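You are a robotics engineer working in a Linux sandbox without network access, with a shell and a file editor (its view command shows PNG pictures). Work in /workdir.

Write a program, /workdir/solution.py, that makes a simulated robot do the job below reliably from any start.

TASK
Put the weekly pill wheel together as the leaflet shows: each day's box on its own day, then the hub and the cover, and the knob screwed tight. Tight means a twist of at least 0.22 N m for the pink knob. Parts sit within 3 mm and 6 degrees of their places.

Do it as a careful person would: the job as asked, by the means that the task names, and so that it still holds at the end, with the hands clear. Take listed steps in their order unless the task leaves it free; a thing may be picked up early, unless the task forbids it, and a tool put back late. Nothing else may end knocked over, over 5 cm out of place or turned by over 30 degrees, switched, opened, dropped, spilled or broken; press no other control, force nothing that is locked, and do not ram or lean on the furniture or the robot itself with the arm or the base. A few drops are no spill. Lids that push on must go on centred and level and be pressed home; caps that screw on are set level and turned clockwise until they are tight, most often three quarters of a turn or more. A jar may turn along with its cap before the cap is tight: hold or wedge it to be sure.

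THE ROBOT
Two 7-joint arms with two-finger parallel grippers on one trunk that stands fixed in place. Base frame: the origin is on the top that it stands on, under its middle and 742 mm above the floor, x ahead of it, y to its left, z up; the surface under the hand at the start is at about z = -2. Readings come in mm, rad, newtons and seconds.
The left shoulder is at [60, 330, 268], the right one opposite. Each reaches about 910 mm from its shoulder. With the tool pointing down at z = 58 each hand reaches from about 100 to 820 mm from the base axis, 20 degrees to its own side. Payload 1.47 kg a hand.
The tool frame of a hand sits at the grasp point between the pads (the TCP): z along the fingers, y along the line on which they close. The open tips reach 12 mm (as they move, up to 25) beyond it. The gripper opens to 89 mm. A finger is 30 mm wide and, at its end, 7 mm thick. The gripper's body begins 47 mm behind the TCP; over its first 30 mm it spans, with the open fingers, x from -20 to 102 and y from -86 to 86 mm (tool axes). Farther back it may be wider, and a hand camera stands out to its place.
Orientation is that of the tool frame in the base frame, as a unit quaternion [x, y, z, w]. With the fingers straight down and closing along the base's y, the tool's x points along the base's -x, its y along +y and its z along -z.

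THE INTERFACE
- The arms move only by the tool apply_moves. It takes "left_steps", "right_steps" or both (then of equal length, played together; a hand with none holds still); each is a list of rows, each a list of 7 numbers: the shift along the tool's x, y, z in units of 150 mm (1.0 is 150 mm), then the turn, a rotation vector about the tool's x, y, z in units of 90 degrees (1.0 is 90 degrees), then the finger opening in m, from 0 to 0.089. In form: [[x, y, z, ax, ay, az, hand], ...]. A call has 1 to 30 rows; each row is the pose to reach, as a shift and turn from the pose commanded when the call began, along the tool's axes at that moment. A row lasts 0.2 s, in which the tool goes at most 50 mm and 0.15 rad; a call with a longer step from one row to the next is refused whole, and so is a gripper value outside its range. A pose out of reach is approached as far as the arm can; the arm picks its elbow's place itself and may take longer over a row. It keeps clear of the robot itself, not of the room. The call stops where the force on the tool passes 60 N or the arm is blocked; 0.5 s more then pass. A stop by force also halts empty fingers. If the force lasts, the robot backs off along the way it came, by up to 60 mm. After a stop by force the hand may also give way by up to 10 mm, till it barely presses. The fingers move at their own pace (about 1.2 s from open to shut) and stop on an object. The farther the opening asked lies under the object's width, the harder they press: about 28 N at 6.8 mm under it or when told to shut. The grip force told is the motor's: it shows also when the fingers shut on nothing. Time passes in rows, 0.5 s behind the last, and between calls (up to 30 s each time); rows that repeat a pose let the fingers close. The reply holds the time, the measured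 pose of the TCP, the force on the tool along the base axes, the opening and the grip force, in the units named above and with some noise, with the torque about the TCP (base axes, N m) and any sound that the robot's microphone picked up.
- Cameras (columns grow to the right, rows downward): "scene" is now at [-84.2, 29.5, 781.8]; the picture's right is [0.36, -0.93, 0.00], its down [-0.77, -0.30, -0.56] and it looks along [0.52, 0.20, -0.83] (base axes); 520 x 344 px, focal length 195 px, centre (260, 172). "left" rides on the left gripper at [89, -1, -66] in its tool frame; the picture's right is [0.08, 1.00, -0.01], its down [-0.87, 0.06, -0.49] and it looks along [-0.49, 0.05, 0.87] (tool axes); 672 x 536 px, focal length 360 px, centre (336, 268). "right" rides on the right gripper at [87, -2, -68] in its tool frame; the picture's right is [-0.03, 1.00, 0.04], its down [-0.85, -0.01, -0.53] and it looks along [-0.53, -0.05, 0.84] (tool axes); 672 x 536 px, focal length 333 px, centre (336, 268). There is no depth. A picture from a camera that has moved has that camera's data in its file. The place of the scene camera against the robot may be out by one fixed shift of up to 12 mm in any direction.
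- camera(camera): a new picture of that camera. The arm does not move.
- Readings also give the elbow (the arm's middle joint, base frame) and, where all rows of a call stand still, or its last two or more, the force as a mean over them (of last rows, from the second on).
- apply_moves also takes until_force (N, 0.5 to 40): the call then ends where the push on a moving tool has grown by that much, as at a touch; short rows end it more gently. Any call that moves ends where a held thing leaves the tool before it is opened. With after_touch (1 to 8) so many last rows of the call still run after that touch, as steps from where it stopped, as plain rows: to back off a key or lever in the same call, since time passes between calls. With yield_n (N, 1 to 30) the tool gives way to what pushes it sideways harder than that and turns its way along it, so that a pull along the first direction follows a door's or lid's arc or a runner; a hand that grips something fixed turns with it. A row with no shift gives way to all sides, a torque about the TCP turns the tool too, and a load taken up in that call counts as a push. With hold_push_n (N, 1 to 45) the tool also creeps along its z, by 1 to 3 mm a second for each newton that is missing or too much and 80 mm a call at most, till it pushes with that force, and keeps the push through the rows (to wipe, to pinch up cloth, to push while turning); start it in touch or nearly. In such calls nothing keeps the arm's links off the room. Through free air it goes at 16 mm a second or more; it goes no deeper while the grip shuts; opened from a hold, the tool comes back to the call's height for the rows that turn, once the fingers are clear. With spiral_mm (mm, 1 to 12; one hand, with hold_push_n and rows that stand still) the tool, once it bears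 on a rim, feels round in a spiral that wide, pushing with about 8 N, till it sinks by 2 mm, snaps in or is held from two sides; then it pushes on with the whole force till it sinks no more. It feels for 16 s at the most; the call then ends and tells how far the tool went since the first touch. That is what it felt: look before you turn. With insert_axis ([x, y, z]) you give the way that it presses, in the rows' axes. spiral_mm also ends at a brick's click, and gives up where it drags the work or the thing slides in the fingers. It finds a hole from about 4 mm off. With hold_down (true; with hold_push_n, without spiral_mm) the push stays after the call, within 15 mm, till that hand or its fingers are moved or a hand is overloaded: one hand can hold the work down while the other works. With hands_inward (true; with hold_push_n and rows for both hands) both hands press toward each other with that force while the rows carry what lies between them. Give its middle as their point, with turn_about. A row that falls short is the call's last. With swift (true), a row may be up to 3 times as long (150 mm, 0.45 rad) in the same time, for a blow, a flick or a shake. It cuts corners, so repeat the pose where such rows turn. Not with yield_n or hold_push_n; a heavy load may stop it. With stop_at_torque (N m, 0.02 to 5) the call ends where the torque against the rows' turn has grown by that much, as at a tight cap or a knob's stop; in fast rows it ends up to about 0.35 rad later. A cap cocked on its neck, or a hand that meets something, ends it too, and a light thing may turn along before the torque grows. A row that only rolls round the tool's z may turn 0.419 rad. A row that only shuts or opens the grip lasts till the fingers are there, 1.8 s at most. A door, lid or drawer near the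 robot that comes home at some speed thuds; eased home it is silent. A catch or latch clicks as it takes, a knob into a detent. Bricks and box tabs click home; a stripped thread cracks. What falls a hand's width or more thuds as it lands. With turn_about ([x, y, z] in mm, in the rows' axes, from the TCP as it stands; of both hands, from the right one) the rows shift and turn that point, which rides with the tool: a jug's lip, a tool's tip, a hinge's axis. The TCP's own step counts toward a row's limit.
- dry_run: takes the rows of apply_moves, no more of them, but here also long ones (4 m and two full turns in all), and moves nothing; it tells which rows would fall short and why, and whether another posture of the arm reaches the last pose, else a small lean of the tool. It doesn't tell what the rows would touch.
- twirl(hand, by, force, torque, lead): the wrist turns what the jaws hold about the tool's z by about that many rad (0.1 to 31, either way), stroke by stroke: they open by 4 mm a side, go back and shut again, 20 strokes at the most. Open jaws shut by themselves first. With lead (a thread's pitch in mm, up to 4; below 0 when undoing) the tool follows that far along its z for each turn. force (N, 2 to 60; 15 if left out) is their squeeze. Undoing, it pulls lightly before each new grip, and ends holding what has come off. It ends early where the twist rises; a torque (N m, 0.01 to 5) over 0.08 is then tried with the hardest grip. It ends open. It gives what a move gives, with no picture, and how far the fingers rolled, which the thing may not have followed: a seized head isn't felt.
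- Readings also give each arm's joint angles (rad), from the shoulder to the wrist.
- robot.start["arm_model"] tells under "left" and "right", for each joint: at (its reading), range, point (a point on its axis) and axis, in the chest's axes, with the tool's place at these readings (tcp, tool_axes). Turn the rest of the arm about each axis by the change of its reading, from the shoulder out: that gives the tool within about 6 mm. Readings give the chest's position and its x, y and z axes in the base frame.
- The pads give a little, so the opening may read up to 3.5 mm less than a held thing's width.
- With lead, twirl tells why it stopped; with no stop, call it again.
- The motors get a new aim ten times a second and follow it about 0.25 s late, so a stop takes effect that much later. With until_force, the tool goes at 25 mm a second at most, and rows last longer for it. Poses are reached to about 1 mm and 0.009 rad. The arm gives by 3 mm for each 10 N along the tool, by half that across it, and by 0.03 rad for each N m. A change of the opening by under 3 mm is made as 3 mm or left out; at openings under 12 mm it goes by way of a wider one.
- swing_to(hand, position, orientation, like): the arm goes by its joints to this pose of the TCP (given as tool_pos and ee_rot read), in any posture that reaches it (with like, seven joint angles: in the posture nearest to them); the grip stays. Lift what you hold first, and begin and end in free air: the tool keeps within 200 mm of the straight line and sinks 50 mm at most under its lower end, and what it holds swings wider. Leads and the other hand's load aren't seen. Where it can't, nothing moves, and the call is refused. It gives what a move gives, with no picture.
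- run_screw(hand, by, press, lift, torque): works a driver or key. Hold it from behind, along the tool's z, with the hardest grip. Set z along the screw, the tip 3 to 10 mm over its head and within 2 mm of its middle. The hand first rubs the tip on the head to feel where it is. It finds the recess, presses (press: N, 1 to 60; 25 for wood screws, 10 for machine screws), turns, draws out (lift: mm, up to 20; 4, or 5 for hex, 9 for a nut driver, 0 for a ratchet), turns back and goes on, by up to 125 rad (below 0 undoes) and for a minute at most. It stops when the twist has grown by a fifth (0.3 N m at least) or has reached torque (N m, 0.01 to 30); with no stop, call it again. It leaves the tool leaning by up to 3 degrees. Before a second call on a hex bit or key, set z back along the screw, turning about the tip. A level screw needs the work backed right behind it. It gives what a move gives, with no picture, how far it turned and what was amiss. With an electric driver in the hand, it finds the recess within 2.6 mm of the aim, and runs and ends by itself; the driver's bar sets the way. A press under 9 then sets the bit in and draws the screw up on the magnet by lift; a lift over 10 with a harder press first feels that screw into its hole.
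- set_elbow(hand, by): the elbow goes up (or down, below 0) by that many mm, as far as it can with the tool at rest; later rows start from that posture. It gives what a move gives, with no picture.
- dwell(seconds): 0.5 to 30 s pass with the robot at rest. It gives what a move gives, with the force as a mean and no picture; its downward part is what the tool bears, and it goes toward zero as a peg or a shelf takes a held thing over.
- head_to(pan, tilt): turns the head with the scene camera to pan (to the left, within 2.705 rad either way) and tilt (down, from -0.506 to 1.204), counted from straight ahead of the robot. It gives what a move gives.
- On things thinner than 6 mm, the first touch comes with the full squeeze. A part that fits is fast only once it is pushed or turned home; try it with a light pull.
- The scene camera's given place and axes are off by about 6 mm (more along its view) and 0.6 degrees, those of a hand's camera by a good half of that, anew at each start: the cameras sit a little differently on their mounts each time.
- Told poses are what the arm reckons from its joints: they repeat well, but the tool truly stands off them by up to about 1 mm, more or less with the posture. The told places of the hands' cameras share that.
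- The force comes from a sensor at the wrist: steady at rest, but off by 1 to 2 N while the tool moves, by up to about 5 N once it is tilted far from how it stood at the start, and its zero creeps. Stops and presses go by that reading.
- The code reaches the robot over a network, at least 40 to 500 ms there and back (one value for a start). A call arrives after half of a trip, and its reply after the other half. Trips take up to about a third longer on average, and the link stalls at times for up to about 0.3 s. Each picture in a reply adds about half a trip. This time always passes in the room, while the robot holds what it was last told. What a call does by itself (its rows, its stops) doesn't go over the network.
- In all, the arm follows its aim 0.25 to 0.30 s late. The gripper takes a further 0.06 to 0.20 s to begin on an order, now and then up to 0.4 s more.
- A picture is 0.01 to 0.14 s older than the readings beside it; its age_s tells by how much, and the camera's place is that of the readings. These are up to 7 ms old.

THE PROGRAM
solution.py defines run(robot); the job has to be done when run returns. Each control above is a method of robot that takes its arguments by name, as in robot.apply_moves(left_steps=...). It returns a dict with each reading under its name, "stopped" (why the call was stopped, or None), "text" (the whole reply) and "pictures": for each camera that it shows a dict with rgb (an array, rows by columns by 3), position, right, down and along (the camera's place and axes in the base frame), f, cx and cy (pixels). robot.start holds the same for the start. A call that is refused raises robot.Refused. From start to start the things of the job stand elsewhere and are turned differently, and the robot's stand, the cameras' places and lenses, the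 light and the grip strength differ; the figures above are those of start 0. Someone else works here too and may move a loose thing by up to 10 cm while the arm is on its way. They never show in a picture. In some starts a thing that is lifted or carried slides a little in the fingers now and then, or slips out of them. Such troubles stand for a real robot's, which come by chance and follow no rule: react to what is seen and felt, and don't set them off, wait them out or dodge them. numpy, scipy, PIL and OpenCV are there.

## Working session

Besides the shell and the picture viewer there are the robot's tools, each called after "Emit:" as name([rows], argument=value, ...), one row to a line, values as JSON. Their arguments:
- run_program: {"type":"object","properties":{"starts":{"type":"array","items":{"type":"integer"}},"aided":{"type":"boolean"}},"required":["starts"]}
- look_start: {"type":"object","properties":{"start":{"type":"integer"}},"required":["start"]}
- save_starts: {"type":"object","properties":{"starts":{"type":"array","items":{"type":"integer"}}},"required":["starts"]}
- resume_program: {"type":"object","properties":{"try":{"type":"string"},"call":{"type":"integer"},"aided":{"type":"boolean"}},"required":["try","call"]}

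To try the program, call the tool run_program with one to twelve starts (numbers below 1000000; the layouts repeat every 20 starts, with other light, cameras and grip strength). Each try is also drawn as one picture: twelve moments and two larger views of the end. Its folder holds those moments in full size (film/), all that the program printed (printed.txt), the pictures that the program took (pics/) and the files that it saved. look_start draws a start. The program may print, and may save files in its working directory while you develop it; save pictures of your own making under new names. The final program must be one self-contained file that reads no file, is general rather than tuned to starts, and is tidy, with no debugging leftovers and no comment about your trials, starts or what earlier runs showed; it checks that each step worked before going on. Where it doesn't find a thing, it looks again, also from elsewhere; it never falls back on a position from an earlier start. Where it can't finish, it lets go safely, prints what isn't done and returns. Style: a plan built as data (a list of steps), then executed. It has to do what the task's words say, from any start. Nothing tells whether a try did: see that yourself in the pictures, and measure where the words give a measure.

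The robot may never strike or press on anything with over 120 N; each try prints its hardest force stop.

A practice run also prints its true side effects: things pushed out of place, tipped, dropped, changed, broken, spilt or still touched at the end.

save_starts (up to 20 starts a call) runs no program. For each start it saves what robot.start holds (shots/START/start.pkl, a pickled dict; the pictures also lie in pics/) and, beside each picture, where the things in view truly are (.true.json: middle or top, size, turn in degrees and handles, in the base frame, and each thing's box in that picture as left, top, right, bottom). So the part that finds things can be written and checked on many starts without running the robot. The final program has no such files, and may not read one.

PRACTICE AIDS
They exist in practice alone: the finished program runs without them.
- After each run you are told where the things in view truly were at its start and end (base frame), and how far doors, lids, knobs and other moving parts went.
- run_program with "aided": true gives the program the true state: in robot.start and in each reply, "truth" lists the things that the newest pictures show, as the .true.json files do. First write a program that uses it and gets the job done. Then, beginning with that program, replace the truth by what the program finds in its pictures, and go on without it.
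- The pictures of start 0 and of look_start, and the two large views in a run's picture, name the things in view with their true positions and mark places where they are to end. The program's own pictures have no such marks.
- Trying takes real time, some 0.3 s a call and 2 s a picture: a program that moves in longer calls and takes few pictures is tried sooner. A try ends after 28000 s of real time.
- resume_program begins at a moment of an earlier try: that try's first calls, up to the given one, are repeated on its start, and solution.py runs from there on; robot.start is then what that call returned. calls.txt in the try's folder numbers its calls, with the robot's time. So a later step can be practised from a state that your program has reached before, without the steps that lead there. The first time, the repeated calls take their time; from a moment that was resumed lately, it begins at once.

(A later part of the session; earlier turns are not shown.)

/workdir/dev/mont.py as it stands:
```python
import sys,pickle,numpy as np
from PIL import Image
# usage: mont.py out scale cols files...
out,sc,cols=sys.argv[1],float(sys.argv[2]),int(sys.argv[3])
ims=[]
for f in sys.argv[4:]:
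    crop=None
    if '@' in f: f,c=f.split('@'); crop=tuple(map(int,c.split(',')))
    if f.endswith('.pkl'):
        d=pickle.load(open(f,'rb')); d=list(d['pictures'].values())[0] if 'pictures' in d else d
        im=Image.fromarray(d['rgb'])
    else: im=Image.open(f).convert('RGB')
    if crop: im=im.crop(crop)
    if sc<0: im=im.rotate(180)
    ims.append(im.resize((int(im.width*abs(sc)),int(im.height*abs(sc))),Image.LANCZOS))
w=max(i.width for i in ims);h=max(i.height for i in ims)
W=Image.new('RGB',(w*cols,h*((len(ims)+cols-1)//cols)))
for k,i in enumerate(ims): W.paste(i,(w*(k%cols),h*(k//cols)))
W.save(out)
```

```bash
cd /workdir; python3 - <<'E'
import pickle,numpy as np
d=pickle.load(open('shots/0/start.pkl','rb'))
m=d['arm_model']; print(m.keys()); print(m['right'])
E
cat dev/m2.py dev/m3.py | head -80; cat dev/summ.py; ls runs/014_start36/pics | head -8; python3 - <<'E'
import json
for r in ('010_start16','014_start36'):
    d=json.load(open(f'/workdir/runs/{r}/shots.json')); print([(k,v['tag']) for k,v in d.items()])
E
```

```text
dict_keys(['left', 'right'])
{'at': [0.84369, -0.14783, -0.33406, 2.04291, -0.05096, 1.23901, -2.61241], 'range': [[-3.05433, 3.05433], [-2.02458, 2.05949], [-3.05433, 3.05433], [-0.05236, 3.15905], [-3.05433, 3.05433], [-1.65806, 3.10669], [-3.05433, 3.05433]], 'point': [[60.0, -330.0, 0.0], [60.0, -330.0, 0.0], [31.3, -362.2, 289.8], [76.8, -337.0, 297.1], [380.0, -164.1, 258.7], [380.0, -164.1, 258.7], [445.5, -125.7, 161.7]], 'axis': [[0.0, 0.0, 1.0], [-0.7471, 0.6647, 0.0], [-0.0979, -0.11, 0.9891], [-0.4903, 0.8702, 0.0483], [0.8158, 0.4778, -0.3259], [-0.5053, 0.8629, 0.0001], [-0.0003, 0.0, -1.0]], 'slides': [False, False, False, False, False, False, False], 'tcp': [445.5, -125.7, 11.9], 'tool_axes': [[-1.0, -0.0006, 0.0003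], [-0.0006, 1.0, 0.0], [-0.0003, 0.0, -1.0]]}
from vis0 import *
from scipy.ndimage import maximum_filter
np.set_printoptions(suppress=True,precision=2)
D='/workdir/runs/003_start0/'
p=np.load('/tmp/p.npy')
def L(names,D=D):
    vs=[V(D+n+'.pkl') for n in names]
    for v in vs:
        v.set(p[8:16] if v.name=='left' else p[16:24])
        g=cv2.GaussianBlur(v.img,(0,0),.7)
        v.gx=cv2.Sobel(g,-1,1,0)/8;v.gy=cv2.Sobel(g,-1,0,1)/8
    return vs
def score(vs,c,r,z,n=90):
    a=np.linspace(0,2*np.pi,n,endpoint=False);u=np.stack([np.cos(a),np.sin(a),0*a],1);t=np.cross([0,0,1],u)
    P=np.r_[c,0]+r[...,None,None]*u+z[...,None,None]*np.array([0,0,1.]);S=0
    for v in vs:
        uv=v.proj(P);d=v.proj(P+t*.1)-uv;d/=np.linalg.norm(d,axis=-1,keepdims=True)
        m=uv.reshape(-1,n,2).astype(np.float32)
        gx=cv2.remap(v.gx,m[...,0],m[...,1],cv2.INTER_LINEAR).reshape(*uv.shape[:-1],3);gy=cv2.remap(v.gy,m[...,0],m[...,1],cv2.INTER_LINEAR).reshape(*uv.shape[:-1],3)
        S=S+np.sqrt(np.linalg.norm(gx*d[...,1:]-gy*d[...,:1],axis=-1)).mean(-1)
    return S/len(vs)
def peaks(vs,c,rr,zz,k=6,st=.15):
    r,z=np.meshgrid(np.arange(*rr,st),np.arange(*zz,st*1.5));S=score(vs,c,r,z)
    pk=np.argwhere((S==maximum_filter(S,9)));pk=sorted(pk,key=lambda i:-S[tuple(i)])[:k]
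    print([(round(float(r[tuple(i)]),2),round(float(z[tuple(i)]),2),round(float(S[tuple(i)]),2)) for i in pk])
def centre(vs,c,r,z):
    from scipy.optimize import minimize
    o=minimize(lambda q:-score(vs,q[:2],np.array([q[2]]),np.array([q[3]]))[0],np.r_[c,r,z],method='Nelder-Mead',options=dict(initial_simplex=np.r_[c,r,z]+np.vstack([np.zeros(4),np.eye(4)*.5])));print('centre',o.x,o.fun);return o.x[:2]
def side(v,c,zr,half,ppm):
    d=np.r_[c,0]-v.p;d[2]=0;d/=np.linalg.norm(d);t=np.cross(d,[0,0,1])
    X,Z=np.meshgrid(np.arange(-half,half,1/ppm),np.arange(zr[1],zr[0],-1/ppm))
    im=v.samp(v.proj(np.r_[c,0]+X[...,None]*t+Z[...,None]*np.array([0,0,1]))).astype(np.uint8).copy()
    for z in range(int(np.ceil(zr[0]/5))*5,zr[1],5): cv2.putText(im,f'-{z}',(0,int((zr[1]-z)*ppm)+4),0,.4,(0,0,255))
    return im
if __name__=='__main__':
    vs=L(['Ld0','Ld70','Ld140','Ld210','Ld280','Lds280','Ldt200','Rd0','Rd90','Rd180','Rd270','Rds'])
    peaks(vs,p[:2],(76,88),(-5,20));peaks(vs,p[:2],(20,32),(-2,20));peaks(vs,p[:2],(1,7),(50,70))
    ims=[side(vs[-1],p[:2],(0,70),12,10),side(vs[5],p[:2],(0,70),12,10)]
    vs=L(['Rc270','Rc180','Rc90','Rcs','Rown45']);c=centre(vs,[356,-175],19.4,26);print('cover')
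    peaks(vs,c,(76,88),(-2,16));peaks(vs,c,(14,24),(0,30));peaks(vs,c,(2,12),(0,30))
    ims.append(side(vs[3],c,(-20,50),25,10))
    vs=L(['Rhs','Rh120','Rh240','Rks']);c=centre(vs,[264,-285],14,32);print('hub');peaks(vs,c,(2,17),(22,36));peaks(vs,c,(10,17),(-2,6),2)
    ims.append(side(vs[0],c,(-20,50),20,10))
    vs=L(['Rhs','Rk120','Rk240','Rks']);c=centre(vs,[378,-288],14.5,25);print('knob');peaks(vs,c,(10,20),(-2,30))
    ims.append(side(vs[3],c,(-20,50),22,10))
    cv2.imwrite('/tmp/a.png',np.hstack(ims)[...,::-1])
    vs=L(['Lb90','Lb180','Lb270'])
    cv2.imwrite('/tmp/b.png',np.hstack([v.rect(np.array([330,207,31.3]),42,7,np.radians(87)) for v in vs])[...,::-1])
from vis0 import *
ims=[]
for s in (13,19,6,0,2,5):
    d=pickle.load(open(f'../shots/{s}/start.pkl','rb'));pickle.dump({'pictures':{'scene':d['pictures']['scene']}},open('/tmp/s.pkl','wb'))
    v=V('/tmp/s.pkl');im=v.rect(np.array([0,0,-5.]),1000,.33,-np.pi/2).copy()
    for y in(-700,-600,600,700): cv2.line(im,(int(330-y*.33),0),(int(330-y*.33),660),(255,0,0),1)
    ims.append(im[20:420])
cv2.imwrite('/tmp/a.png',np.vstack([np.hstack(ims[:3]),np.hstack(ims[3:])])[...,::-1])
import json,pickle
import sys
for s in map(int,sys.argv[1:]):
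    t=json.load(open(f'shots/{s}/pics/000_scene.true.json'))['things']
    d=pickle.load(open(f'shots/{s}/start.pkl','rb'))
    print('---',s,d['left_tool_pos'],d['right_tool_pos'],d['head pan, tilt'], [round(d['pictures'][c]['f']) for c in ('scene','left','right')])
    o=[]
    for x in t:
        n=x['name']
        if 'day box' in n and 'tray' not in n:
            if n.startswith('red') or x['tilt']!=0: o.append(f"{n[:6]} {x['size']} t{x['tilt']}")
            continue
        o.append(f"{n.replace('pill wheel ','')} {[int(v) for v in x['centre']]} {[int(v) for v in x.get('size',[])]} y{x.get('yaw')}"+(f" t{x.get('tilt')}" if x.get('tilt') else '')+(f" {x['foot_top_z']}" if 'dish' in n else ''))
    print('; '.join(o).replace(', ',',').replace('.0',''))
000_left.json
000_left.png
000_right.json
000_right.png
000_scene.json
000_scene.png
005_right.json
005_right.png
[('7', 'survey'), ('10', 'survey'), ('13', 'calib'), ('15', 'calib'), ('17', 'calib'), ('19', 'pre green day box'), ('27', 'held green day box'), ('32', 'placed green day box'), ('34', 'pre yellow day box'), ('41', 'held yellow day box'), ('46', 'placed yellow day box'), ('48', 'pre orange day box'), ('55', 'held orange day box'), ('60', 'placed orange day box'), ('62', 'pre red day box'), ('69', 'held red day box'), ('74', 'placed red day box'), ('76', 'pre purple day box'), ('83', 'held purple day box'), ('88', 'placed purple day box'), ('90', 'pre blue day box'), ('98', 'held blue day box'), ('103', 'placed blue day box'), ('106', 'pre teal day box'), ('113', 'held teal day box'), ('118', 'placed teal day box'), ('121', 'calib'), ('123', 'calib'), ('125', 'calib'), ('128', 'pre gray hub'), ('135', 'held gray hub'), ('140', 'placed gray hub'), ('142', 'pre clear cover'), ('149', 'held clear cover'), ('154',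 'placed clear cover'), ('156', 'pre pink knob'), ('163', 'held pink knob'), ('165', 'knob on')]
[('4', 'survey'), ('6', 'survey'), ('9', 'calib'), ('11', 'calib'), ('13', 'calib'), ('16', 'pre green day box'), ('24', 'held green day box'), ('29', 'placed green day box'), ('32', 'pre yellow day box'), ('34', 'pre yellow day box'), ('36', 'pre yellow day box'), ('43', 'held yellow day box'), ('49', 'placed yellow day box'), ('52', 'pre orange day box'), ('59', 'held orange day box'), ('64', 'placed orange day box'), ('67', 'pre red day box'), ('74', 'held red day box'), ('79', 'placed red day box'), ('82', 'pre purple day box'), ('89', 'held purple day box'), ('95', 'placed purple day box'), ('98', 'pre blue day box'), ('106', 'held blue day box'), ('112', 'placed blue day box'), ('115', 'pre teal day box'), ('122', 'held teal day box'), ('127', 'placed teal day box'), ('130', 'calib'), ('132', 'calib'), ('134', 'calib'), ('137', 'pre gray hub'), ('144', 'held gray hub'), ('149', 'placed gray hub'), ('152', 'pre clear cover'), ('159', 'held clear cover'), ('164', 'placed clear cover'), ('167', 'pre pink knob'), ('174', 'held pink knob'), ('177', 'knob on')]
```

```bash
cd /workdir; F=($(ls runs/014_start36/pics/*.png | tail -n +4)); python3 dev/mont.py /tmp/a.png .75 3 ${F[0]} ${F[1]} ${F[3]} ${F[5]} ${F[6]} ${F[7]} ${F[23]} ${F[26]} ${F[27]}; python3 dev/mont.py /tmp/b.png .75 3 ${F[31]} ${F[32]} ${F[33]} ${F[34]} ${F[35]} ${F[36]} ${F[37]} ${F[38]} ${F[39]}
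```

```text
(no output)
```

View /tmp/a.png

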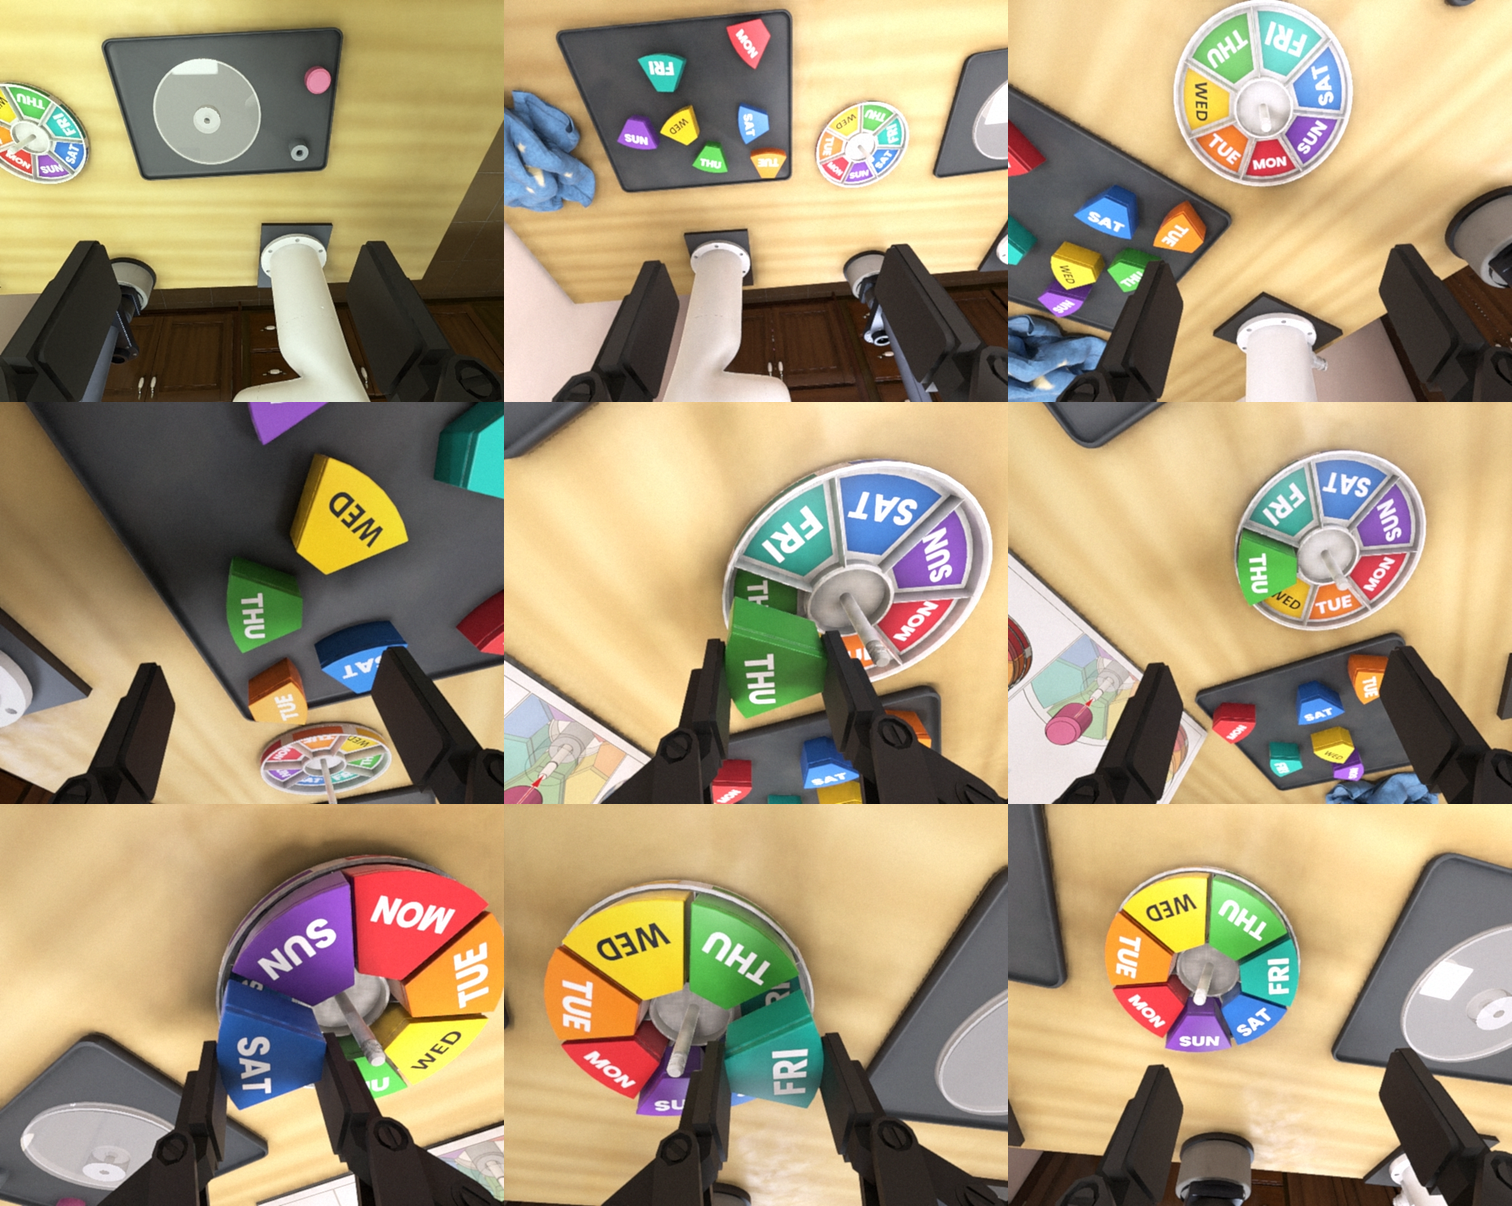

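View /tmp/b.png

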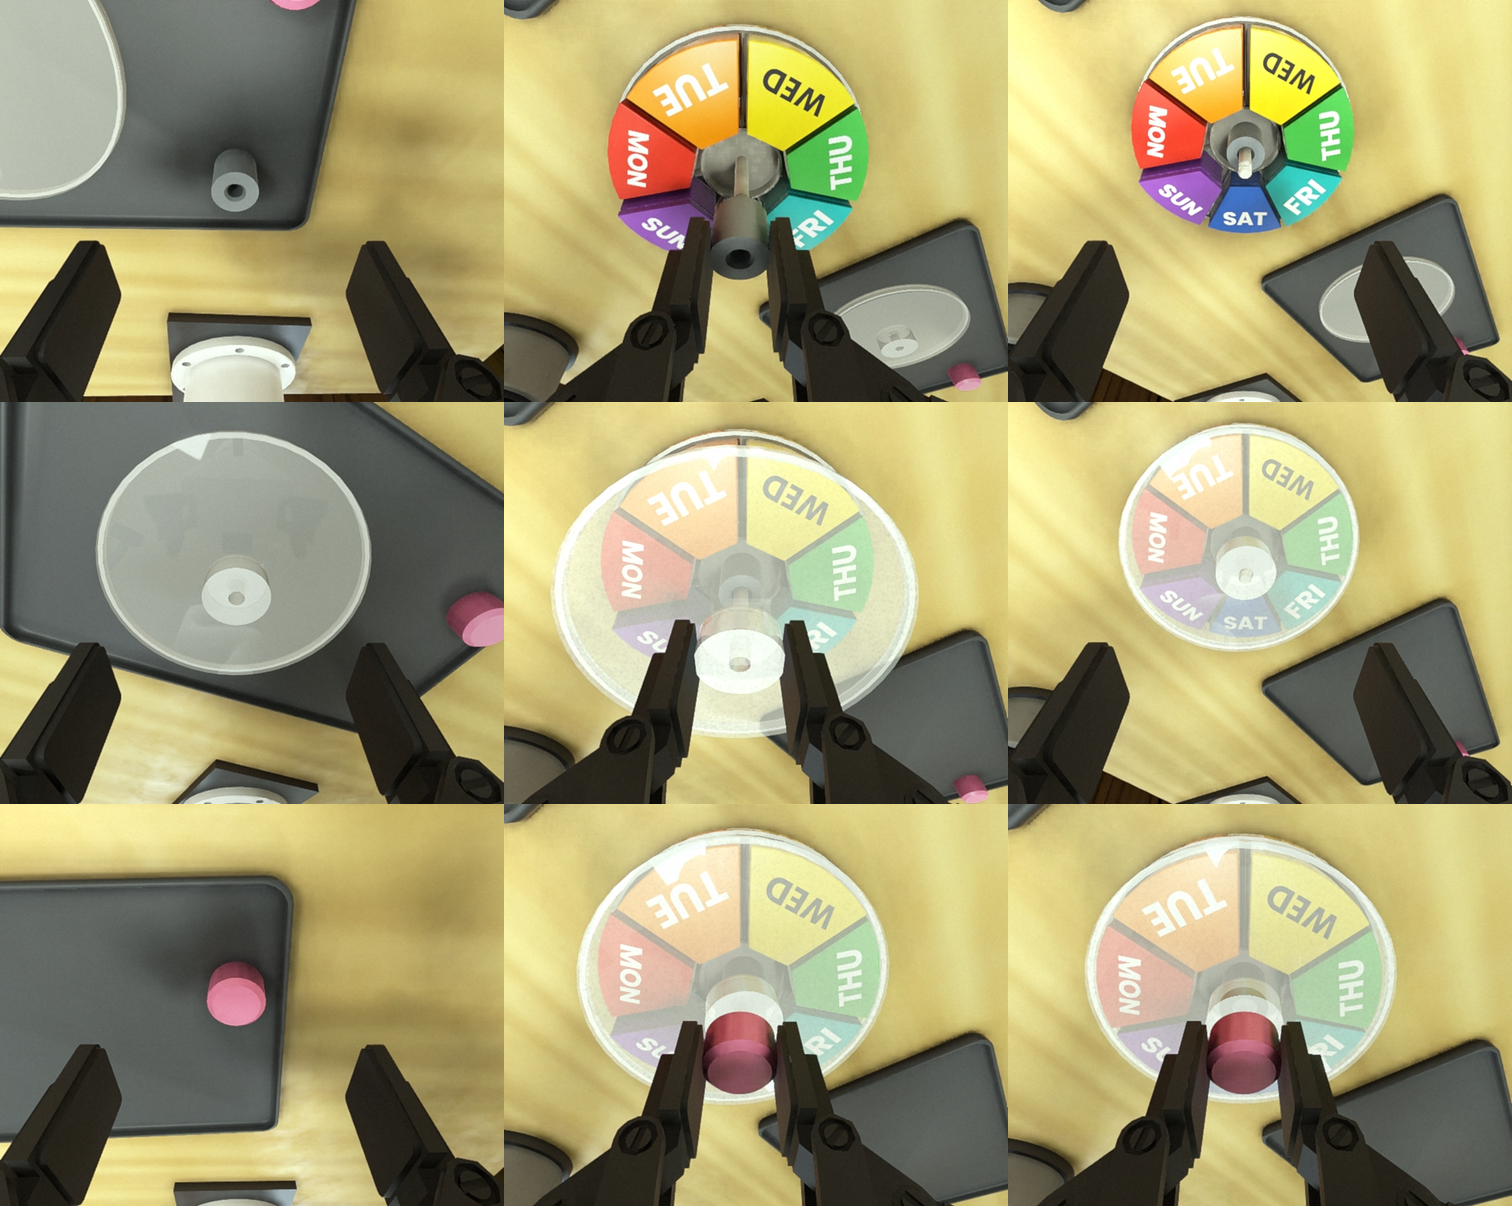

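```bash
cd /workdir; ls; ls dev; ls runs | tail -5; cat dev/motion.py
```

```text
dev
pics
runs
shots
solution.py
start0
aid1.py
aided_run.py
aided_v1.py
base.py
dist.py
fric.py
knob10.py
knob11.py
knob12.py
knob2.py
knob3.py
knob4.py
knob5.py
knob6.py
knob7.py
knob8.py
knob9.py
m1.py
m2.py
m3.py
mont.py
motion.py
summ.py
vis0.py
029_start36
030_start16
031_start16
032_start36
033_start36
import numpy as np
from scipy.spatial.transform import Rotation

SHOULDER = {"left": np.array([60.0, 330.0]), "right": np.array([60.0, -330.0])}
UP = np.array([0.0, 0.0, 1.0])


def shift(x=0.0, y=0.0, z=0.0):
    pose = np.eye(4)
    pose[:3, 3] = x, y, z
    return pose


def turn(x=0.0, y=0.0, z=0.0):
    pose = np.eye(4)
    pose[:3, :3] = Rotation.from_rotvec([x, y, z]).as_matrix()
    return pose


def rotvec(pose):
    return Rotation.from_matrix(pose[:3, :3]).as_rotvec()


def wrap(angle):
    return (angle + np.pi) % (2 * np.pi) - np.pi


def bearing(vector):
    return np.arctan2(vector[1], vector[0])


inv = np.linalg.inv
norm = np.linalg.norm
DOWN = turn(x=np.pi)


def lean_and_heading(pose):
    """Split a turn into a lean of its z axis (rotation vector) and a heading about it."""
    axis = np.cross(UP, pose[:3, 2])
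    lean = axis / max(norm(axis), 1e-9) * np.arccos(np.clip(pose[2, 2], -1, 1))
    return lean, bearing((turn(*-lean) @ pose)[:3, 0])


def hand_pose(x, y, z, heading):
    """Fingers straight down, the hand's camera standing out toward heading."""
    return shift(x, y, z) @ turn(z=heading) @ DOWN


def tip_reach(gap):
    """How far the finger tips stand beyond the TCP; they swing on 55 mm links."""
    return np.sqrt(55.0 ** 2 - (gap / 2 - 9.0) ** 2) - 30.0


class Arm:
    def __init__(self, link, side):
        self.link, self.side = link, side
        self.aim = self.pose
        self.asked_gap = min(self.read("finger_gap"), 89.0)

    def read(self, name):
        return self.link.reply[f"{self.side}_{name}"]

    @property
    def pose(self):
        return shift(*self.read("tool_pos")) @ turn(*Rotation.from_quat(self.read("ee_rot")).as_rotvec())

    def outward(self, pose):
        return bearing(pose[:2, 3] - SHOULDER[self.side])

    def wrist_roll(self, pose):
        return wrap(lean_and_heading(pose @ DOWN)[1] - self.outward(pose))

    def play(self, poses, gap=None, **options):
        if gap is not None:
            self.asked_gap = float(np.clip(gap, 0, 89))
        steps = [inv(self.aim) @ pose for pose in poses]
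        rows = [np.r_[s[:3, 3] / 150, rotvec(s) / (np.pi / 2), self.asked_gap / 1000].tolist() for s in steps]
        reply = self.link.call("apply_moves", **{f"{self.side}_steps": rows}, **options)
        miss = inv(poses[-1]) @ self.pose
        arrived = not reply["stopped"] and norm(miss[:3, 3]) < 3 and norm(rotvec(miss)) < 0.03
        self.aim = poses[-1] @ shift(*0.25 * miss[:3, 3]) @ turn(*0.25 * rotvec(miss)) if arrived else self.pose
        return arrived

    def move(self, *goals, step=40.0, gap=None, **options):
        path, start = [], self.aim
        for goal in goals:
            (lean0, _), (lean1, _) = lean_and_heading(start @ DOWN), lean_and_heading(goal @ DOWN)
            a = np.r_[start[:3, 3], lean0, self.outward(start) + self.wrist_roll(start)]
            b = np.r_[goal[:3, 3], lean1, self.outward(goal) + self.wrist_roll(goal)]
            count = int(max(norm((b - a)[:3]) / step, (norm((b - a)[3:6]) + abs(b[6] - a[6])) / 0.14)) + 1
            path += [shift(*q[:3]) @ turn(*q[3:6]) @ turn(z=q[6]) @ DOWN for q in np.linspace(a, b, count + 1)[1:]]
            start = goal
        return all(self.play(path[i:i + 21], gap, **options) for i in range(0, len(path), 21))

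    def set_gap(self, gap):
        self.play([self.aim], gap)

    def swing(self, goal):
        hand = 1 if self.side == "right" else -1
        like = [hand * self.outward(goal), -0.1, 0, 2.4, 0, 1.0, -hand * self.wrist_roll(goal)]
        self.link.call("swing_to", hand=self.side, position=goal[:3, 3].tolist(),
                       orientation=Rotation.from_matrix(goal[:3, :3]).as_quat().tolist(), like=[float(q) for q in like])
        self.aim = self.pose
```

```bash
cd /workdir/dev; cat aid1.py; echo ------; cat aided_run.py
```

```text
import json
DAYS = ["red", "orange", "yellow", "green", "teal", "blue", "purple"]
STD = {'taken', 'stopped', 'text', 't', 'truth', 'pictures', 'arm_model', 'chest position', 'chest axes', 'head pan, tilt'}
class Link:
    def __init__(s, robot): s.robot, s.reply, s.n, s.T, s.log = robot, robot.start, 0, {}, {}; s.note()
    def note(s):
        for x in s.reply.get('truth', []): s.T[x['name']] = x
    def call(s, name, tag=None, **kw):
        try: o = getattr(s.robot, name)(**kw)
        except s.robot.Refused:
            print(name, {k: (np.round(v[:2], 4) if 'steps' in k else v) for k, v in kw.items()}); raise
        s.reply = {**s.reply, **o}; s.n += 1; s.note()
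        ex = {k: v for k, v in o.items() if k not in STD and not k.startswith(('left_', 'right_')) and 'allow a turn' not in k}
        if (ex or o['stopped']) and name != 'set_elbow' and 'as much as was asked' not in (o['stopped'] or ''): print('   #', s.n, name, (o['stopped'] or '')[:100], ex or '')
        if name == 'camera':
            s.log[s.n] = dict(tag=tag, **{k: v for k, v in o.items() if k not in ('pictures', 'text')}); json.dump(s.log, open('shots.json', 'w'))
        return o
    def pose(s, name):
        x = s.T[name]; return shift(*x['centre'][:2], x['foot_top_z'][0]) @ turn(z=np.radians(x['yaw'] - 90))
def say(A, tag):
    print(A.link.n, tag, A.read('tool_pos'), 'F', A.read('wrist_force'), 'T', A.read('torque'), 'gap', A.read('finger_gap'), A.read('gripper_force'), 'elb', np.round(A.read('elbow')))
------
def run(robot):
    K = Link(robot); L, R = Arm(K, 'left'), Arm(K, 'right')
    def snap(A, tag): K.call('camera', camera=A.side, tag=tag)
    def swing(A, goal):
        t = K.reply['t']; A.swing(goal); print('swing', round(K.reply['t'] - t, 1), (A.pose - goal)[:3, 3].round(1), A.read('joint angles'))
    s = K.T['pill wheel dish']['size'][0] / 156
    for A, y in ((L, 230), (R, -170)):
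        A.move(shift(z=max(0, 330 - A.aim[2, 3])) @ A.aim)
    for A, y in ((R, -220), (L, 230)):
        swing(A, hand_pose(390, y, 330, 0)); snap(A, 'survey')
    def dish(): return K.pose('pill wheel dish')
    def calib(A):
        d = dish(); o = A.outward(d)
        for r, z in ((-2.1, 130), (0, 170), (2.1, 130)):
            swing(A, shift(*d[:3, 3]) @ turn(z=o + r) @ shift(-30, 0, z) @ DOWN); snap(A, 'calib')
    def transfer(A, name, w, h, depth, off, target, hover, opening, release=True):
        G = [shift(0, off, h - depth + tip_reach(w)) @ turn(z=a) @ DOWN for a in (np.pi / 2, -np.pi / 2)]
        def part():
            p = K.pose(name)
            return p if 'box' in name else shift(*p[:3, 3]) @ turn(z=A.outward(p) - np.pi / 2)
        def goal():
            p = dish() @ target
            return p if 'box' in name else shift(*p[:3, 3]) @ turn(z=A.outward(p) - np.pi / 2)
        g = min(G, key=lambda g: max(abs(A.wrist_roll(part() @ g)), abs(A.wrist_roll(goal() @ g))))
        swing(A, shift(z=100) @ part() @ g)
        for i in range(3):
            p = part(); A.move(shift(z=45) @ p @ g, gap=89); snap(A, 'pre ' + name)
            if norm(p - part()) < 3: break
        A.move(shift(z=depth + 5) @ p @ g, gap=w + 8); A.set_gap(w + 8)
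        A.move(p @ g, step=5, until_force=4); A.set_gap(w - 8); say(A, 'grip ' + name)
        over = shift(z=hover) @ goal() @ g
        high = dish()[2, 3] + 60 * s + 8 + g[2, 3]
        A.move(shift(z=high - A.aim[2, 3]) @ A.aim, shift(z=high - over[2, 3]) @ over, step=30); say(A, 'carried')
        A.move(over); snap(A, 'held ' + name); print('   held', K.T[name]['centre'], K.T[name]['yaw'], K.T[name]['tilt'], (A.pose @ inv(g))[:3, 3].round(1))
        e = (K.pose(name) - A.pose @ inv(g))[:3, 3]
        if norm(e) > 1.5: print('SLID', e); g = inv(shift(*e) @ A.pose @ inv(g)) @ A.pose; A.move(shift(z=hover) @ goal() @ g)
        A.move(shift(z=-3) @ goal() @ g, step=3, until_force=3); say(A, 'down'); print('   above seat', round(A.pose[2, 3] - (goal() @ g)[2, 3], 1))
        if not release: return
        A.set_gap(w + opening); say(A, 'open')
        A.move(shift(z=dish()[2, 3] + 135 - A.aim[2, 3]) @ A.aim, step=20); A.set_gap(89); snap(A, 'placed ' + name)
        print('   placed', (inv(dish() @ target) @ K.pose(name))[:3, 3].round(1), K.T[name]['tilt'], 'dish', K.T['pill wheel dish']['centre'], K.T['pill wheel dish']['yaw'])
    R.move(hand_pose(380, -380, 300, 0))
    calib(L)
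    for k in (3, 2, 1, 0, 6, 5, 4):
        transfer(L, DAYS[k] + ' day box', 46.2 * s, 27 * s, 8 if k == 4 else 13, 0 if k in (3, 4) else 4.5, turn(z=-k * 2 * np.pi / 7) @ shift(50.6 * s, 0, 5 * s), 27 * s + 5, 4)
    L.move(hand_pose(350, 330, 250, 0))
    calib(R)
    transfer(R, 'gray hub', 26 * s, 28 * s, 9, 0, shift(z=5 * s), 55 * s + 5, 2)
    transfer(R, 'clear cover', 38 * s, 22 * s, 10 * s, 0, shift(z=27 * s), 33 * s + 3, 8)
    transfer(R, 'pink knob', 32 * s, 21 * s, 16 * s, 0, shift(z=49 * s), 11 * s + 5, 8, release=False)
    snap(R, 'knob on')
```

```bash
cd /workdir/dev; cat knob2.py; echo ------; cat knob12.py; echo -----; cat vis0.py; echo ------; cat m1.py; echo -----; cat mont.py
```

```text
def run(robot):
    K = Link(robot); L, R = Arm(K, 'left'), Arm(K, 'right')
    R.asked_gap = 21
    def st(tag):
        print(tag, K.reply['t'], R.read('tool_pos'), round(np.degrees(R.wrist_roll(R.pose)), 1), 'F', R.read('wrist_force'), 'Tz', R.read('torque')[2], K.T['pink knob']['foot_top_z'][0], [K.T[n]['yaw'] for n in ('pink knob', 'pill wheel dish', 'clear cover')], K.T['pill wheel dish']['centre'][:2])
    x, y, z = R.pose[:3, 3]; o = R.outward(R.pose)
    def at(r, dz=0): return hand_pose(x, y, z + dz, o + r)
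    st('start')
    for j in range(14):
        r0 = R.wrist_roll(R.aim)
        P = [at(r, -4) for r in np.linspace(r0, -2.4, 14)]
        R.play(P[:1], 21); R.aim = P[0]; R.play(P[1:], 21, stop_at_torque=.1); st('turn'); stop = K.reply['stopped']
        r1 = R.wrist_roll(R.pose); z -= (r0 - r1) / 2 / np.pi * 1.05
        if stop: break
        R.aim = P[-1]
        R.play([at(r1)]); R.set_gap(40)
        R.play([at(r) for r in np.linspace(r1, 2.4, 14)]); R.set_gap(21)
    print('calls', K.n)
    R.set_gap(40); R.aim = R.pose; R.play([at(r) for r in np.linspace(r1, 2.0, 14)]); R.set_gap(21); st('regrip')
    print('calls', K.n)
    K.call('apply_moves', right_steps=[[0, 0, 7 / 150, 0, 0, 0, .021]] * 3); st('press')
    for j in range(24):
        K.call('apply_moves', right_steps=[[0, 0, 0, 0, 0, .06 / (np.pi / 2), .021]] * 3); st('tight')
        if abs(R.read('torque')[2]) > .9: break
    K.call('camera', camera='right')
------
def run(robot):
    K = Link(robot); L, R = Arm(K, 'left'), Arm(K, 'right')
    def st(tag):
        Y = [K.T[n]['yaw'] for n in ('pink knob', 'pill wheel dish', 'clear cover')]
        print(tag, R.read('wrist_force'), R.read('torque')[2], 'L', L.read('wrist_force')[2], 'rel', (Y[1] - Y[0]) % 360, Y[1:], K.T['pill wheel dish']['centre'][:2])
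    s = .93; d = K.pose('pill wheel dish'); al = np.radians(90)
    R.set_gap(44); R.move(shift(z=40) @ R.aim)
    def grip(back): return shift(*K.pose('pink knob')[:2, 3], d[2, 3] + 49 * s + 8) @ turn(z=al + np.pi + .2) @ turn(y=np.radians(25)) @ shift(0, 0, tip_reach(30) + back) @ DOWN
    R.move(grip(50))
    gap = 89
    def brace(back, up):
        return shift(*d[:3, 3]) @ turn(z=al) @ shift(6, 0, 36.5 * s + up) @ turn(y=np.radians(38)) @ shift(-15, 0, tip_reach(gap) + back) @ DOWN
    L.set_gap(gap); L.swing(brace(170, 10))
    L.move(brace(0, 8), step=20); say(L, 'near'); f0 = np.array(L.read('wrist_force')); L.move(brace(0, -4), step=2, until_force=3); say(L, 'touch'); print(brace(0, 0)[:3, 3])
    for i in range(6):
        f = L.read('wrist_force') - f0
        step = np.r_[f[:2] * .4, max(-4, (f[2] - 35) * .3)]
        K.call('apply_moves', left_steps=[[*(L.pose[:3, :3].T @ step / 150), 0, 0, 0, .089]] * 2)
    say(L, 'held')
    R.aim = R.pose; R.move(grip(0), step=5, until_force=4); say(R, 'in'); print(grip(0)[:3, 3]); R.set_gap(0); st('grip'); print(K.n)
    def tw(a, n=3, gap=0): K.call('apply_moves', right_steps=[[0, 0, 0, *(R.pose[:3, :3].T @ [0, 0, -b / (np.pi / 2)]), gap] for b in np.linspace(0, a, n + 1)[1:]], turn_about=[0, 0, 24.7])
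    for j in range(14):
        tw(.2); st('t'); tw(.2); st('t')
        if R.read('torque')[2] > .42: break
        R.aim = R.pose; R.set_gap(38); R.move(grip(0)); R.set_gap(0)
    print(K.n)
    for j in range(4): tw(-.1); st('undo')
-----
import pickle, numpy as np, cv2
from scipy.spatial.transform import Rotation as Rot
from scipy.optimize import least_squares
from scipy.ndimage import map_coordinates
class V:
    def __init__(s, f):
        d = pickle.load(open(f, 'rb')); s.name, c = list(d['pictures'].items())[0]
        s.rgb = c['rgb']; s.p0 = np.array(c['position']); s.R0 = Rot.from_matrix(np.array([c['right'], c['down'], c['along']]).T).as_matrix()
        s.f, s.c = c['f'], np.array([c['cx'], c['cy']]); s.set(np.zeros(6)); s.d = d
        s.img = s.rgb.astype(np.float32)
    def set(s, e):
        s.p = s.p0 + s.R0 @ e[:3]; s.R = s.R0 @ Rot.from_rotvec(e[3:6] / 100).as_matrix()
        s.k = e[6] / 100 if len(e) > 6 else 0; s.ff = s.f * (1 + (e[7] / 100 if len(e) > 7 else 0))
    def proj(s, P):
        q = (P - s.p) @ s.R; u = q[..., :2] / q[..., 2:]
        u = u * (1 + s.k * (u ** 2).sum(-1, keepdims=True))
        return u * s.ff + s.c - 0.5
    def samp(s, uv):
        return np.stack([map_coordinates(s.img[..., k], [uv[..., 1], uv[..., 0]], order=1, cval=0) for k in range(3)], -1)
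    def rect(s, c, half, ppm, yaw=0):
        a = np.arange(-half, half, 1 / ppm); X, Y = np.meshgrid(a, -a)
        P = Rot.from_euler('z', yaw).apply(np.stack([X, Y, 0 * X], -1).reshape(-1, 3)).reshape(*X.shape, 3) + c
        return s.samp(s.proj(P)).astype(np.uint8)
------
from vis0 import *
import sys
W=eval(sys.argv[1])
D='/workdir/runs/003_start0/'
names=['Ld0','Ld70','Ld140','Ld210','Ld280','Lds280','Ldt200','Rd0','Rd90','Rd180','Rd270']
vs=[V(D+n+'.pkl') for n in names]
# params: x,y,z,yaw, ri, ro, ang half, offset ; cams
def model(p):
    x,y,z,yaw,ri,ro,ha,off=p[:8]
    P=[];N=[];K=[]
    for k in range(7):
        a0=yaw-k*2*np.pi/7
        for r,sg,n in((ri,-1,5),(ro,1,12)):
            for a in np.linspace(-.27,.27,n):
                u=np.array([np.cos(a0+a),np.sin(a0+a),0]);u0=np.array([np.cos(a0),np.sin(a0),0]);P.append(r*u if sg>0 else r*u0+a*25*np.cross([0,0,1],u0));N.append(u if sg>0 else -u0);K.append(a0)
        for sg in(-1,1):
            a=a0+sg*ha;u=np.array([np.cos(a),np.sin(a),0]);n=sg*np.array([-u[1],u[0],0])
            for r in np.linspace(37,73,10): P.append(r*u-off*n);N.append(n);K.append(a0)
    return np.array(P)+[x,y,z],np.array(N),np.array(K)
p=np.r_[255,46,1,np.radians(-181),34,77,np.pi/7,4,np.zeros(16)]
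def setc(p):
    for v in vs: v.set(p[8:16] if v.name=='left' else p[16:24])
for it,w in enumerate([4,4,3,3,2,1.5,1.5,1]):
    setc(p);P,N,K=model(p);obs=[]
    for v in vs:
        Q=P+N*1.5;Q=Q+(v.p-Q)*(10/(v.p[2]-p[2]))-np.r_[p[:2],0]
        r=np.hypot(Q[:,0],Q[:,1]);a=np.abs((np.arctan2(Q[:,1],Q[:,0])-K+np.pi)%(2*np.pi)-np.pi)
        ok=(r>27)&(r<81)&(r*np.sin(np.pi/7-a)>1)
        t=np.linspace(-w,w,41);uv=v.proj(P[:,None]+N[:,None]*t[None,:,None]);c=v.samp(uv)
        ok&=(uv.min((1,2))>2)&(uv[...,0].max(1)<669)&(uv[...,1].max(1)<533)&(c.max(-1).min(1)>60)
        ch=(c.max(-1)-c.min(-1))/(c.max(-1)+1) if w>2 else -c.min(-1)
        g=-np.gradient(cv2.GaussianBlur(ch,(0,1),2),axis=1);i=g.argmax(1);ok&=(i>1)&(i<39)
        j=np.arange(len(P));i=np.clip(i,1,39);a,b,cc=g[j,i-1],g[j,i],g[j,i+1];tt=t[i]+(t[1]-t[0])*.5*(a-cc)/(a-2*b+cc-1e-9)
        m=v.proj(P+N*tt[:,None]);T=np.cross(N,[0,0,1]);d=v.proj(P+T*.1)-v.proj(P);n=np.stack([d[:,1],-d[:,0]],1);n/=np.linalg.norm(n,axis=1)[:,None]
        obs.append((ok,m[ok],n[ok]))
    def res(p,split=False):
        setc(p);P,_,_=model(p)
        r=[((v.proj(P[ok])-m)*n).sum(1) for v,(ok,m,n) in zip(vs,obs)]
        return r if split else np.concatenate(r+[p[8:]*np.array(W*2)])
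    p=least_squares(res,p,loss='soft_l1',f_scale=.3,x_scale='jac').x
print(w,[(len(r),round(float(np.median(abs(r))),2)) for r in res(p,True)])
np.set_printoptions(suppress=True,precision=2)
print(p[:8],np.degrees(p[[3,6]]));print(p[8:16],p[16:])
np.save('/tmp/p.npy',p)
setc(p)
cv2.imwrite('/tmp/a.png',np.hstack([vs[6].rect(np.r_[p[:2],p[2]+9],90,5,p[3]),vs[1].rect(np.r_[p[:2],p[2]+9],90,5,p[3])])[...,::-1])
-----
import sys,pickle,numpy as np
from PIL import Image
# usage: mont.py out scale cols files...
out,sc,cols=sys.argv[1],float(sys.argv[2]),int(sys.argv[3])
ims=[]
for f in sys.argv[4:]:
    crop=None
    if '@' in f: f,c=f.split('@'); crop=tuple(map(int,c.split(',')))
    if f.endswith('.pkl'):
        d=pickle.load(open(f,'rb')); d=list(d['pictures'].values())[0] if 'pictures' in d else d
        im=Image.fromarray(d['rgb'])
    else: im=Image.open(f).convert('RGB')
    if crop: im=im.crop(crop)
    if sc<0: im=im.rotate(180)
    ims.append(im.resize((int(im.width*abs(sc)),int(im.height*abs(sc))),Image.LANCZOS))
w=max(i.width for i in ims);h=max(i.height for i in ims)
W=Image.new('RGB',(w*cols,h*((len(ims)+cols-1)//cols)))
for k,i in enumerate(ims): W.paste(i,(w*(k%cols),h*(k//cols)))
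W.save(out)
```

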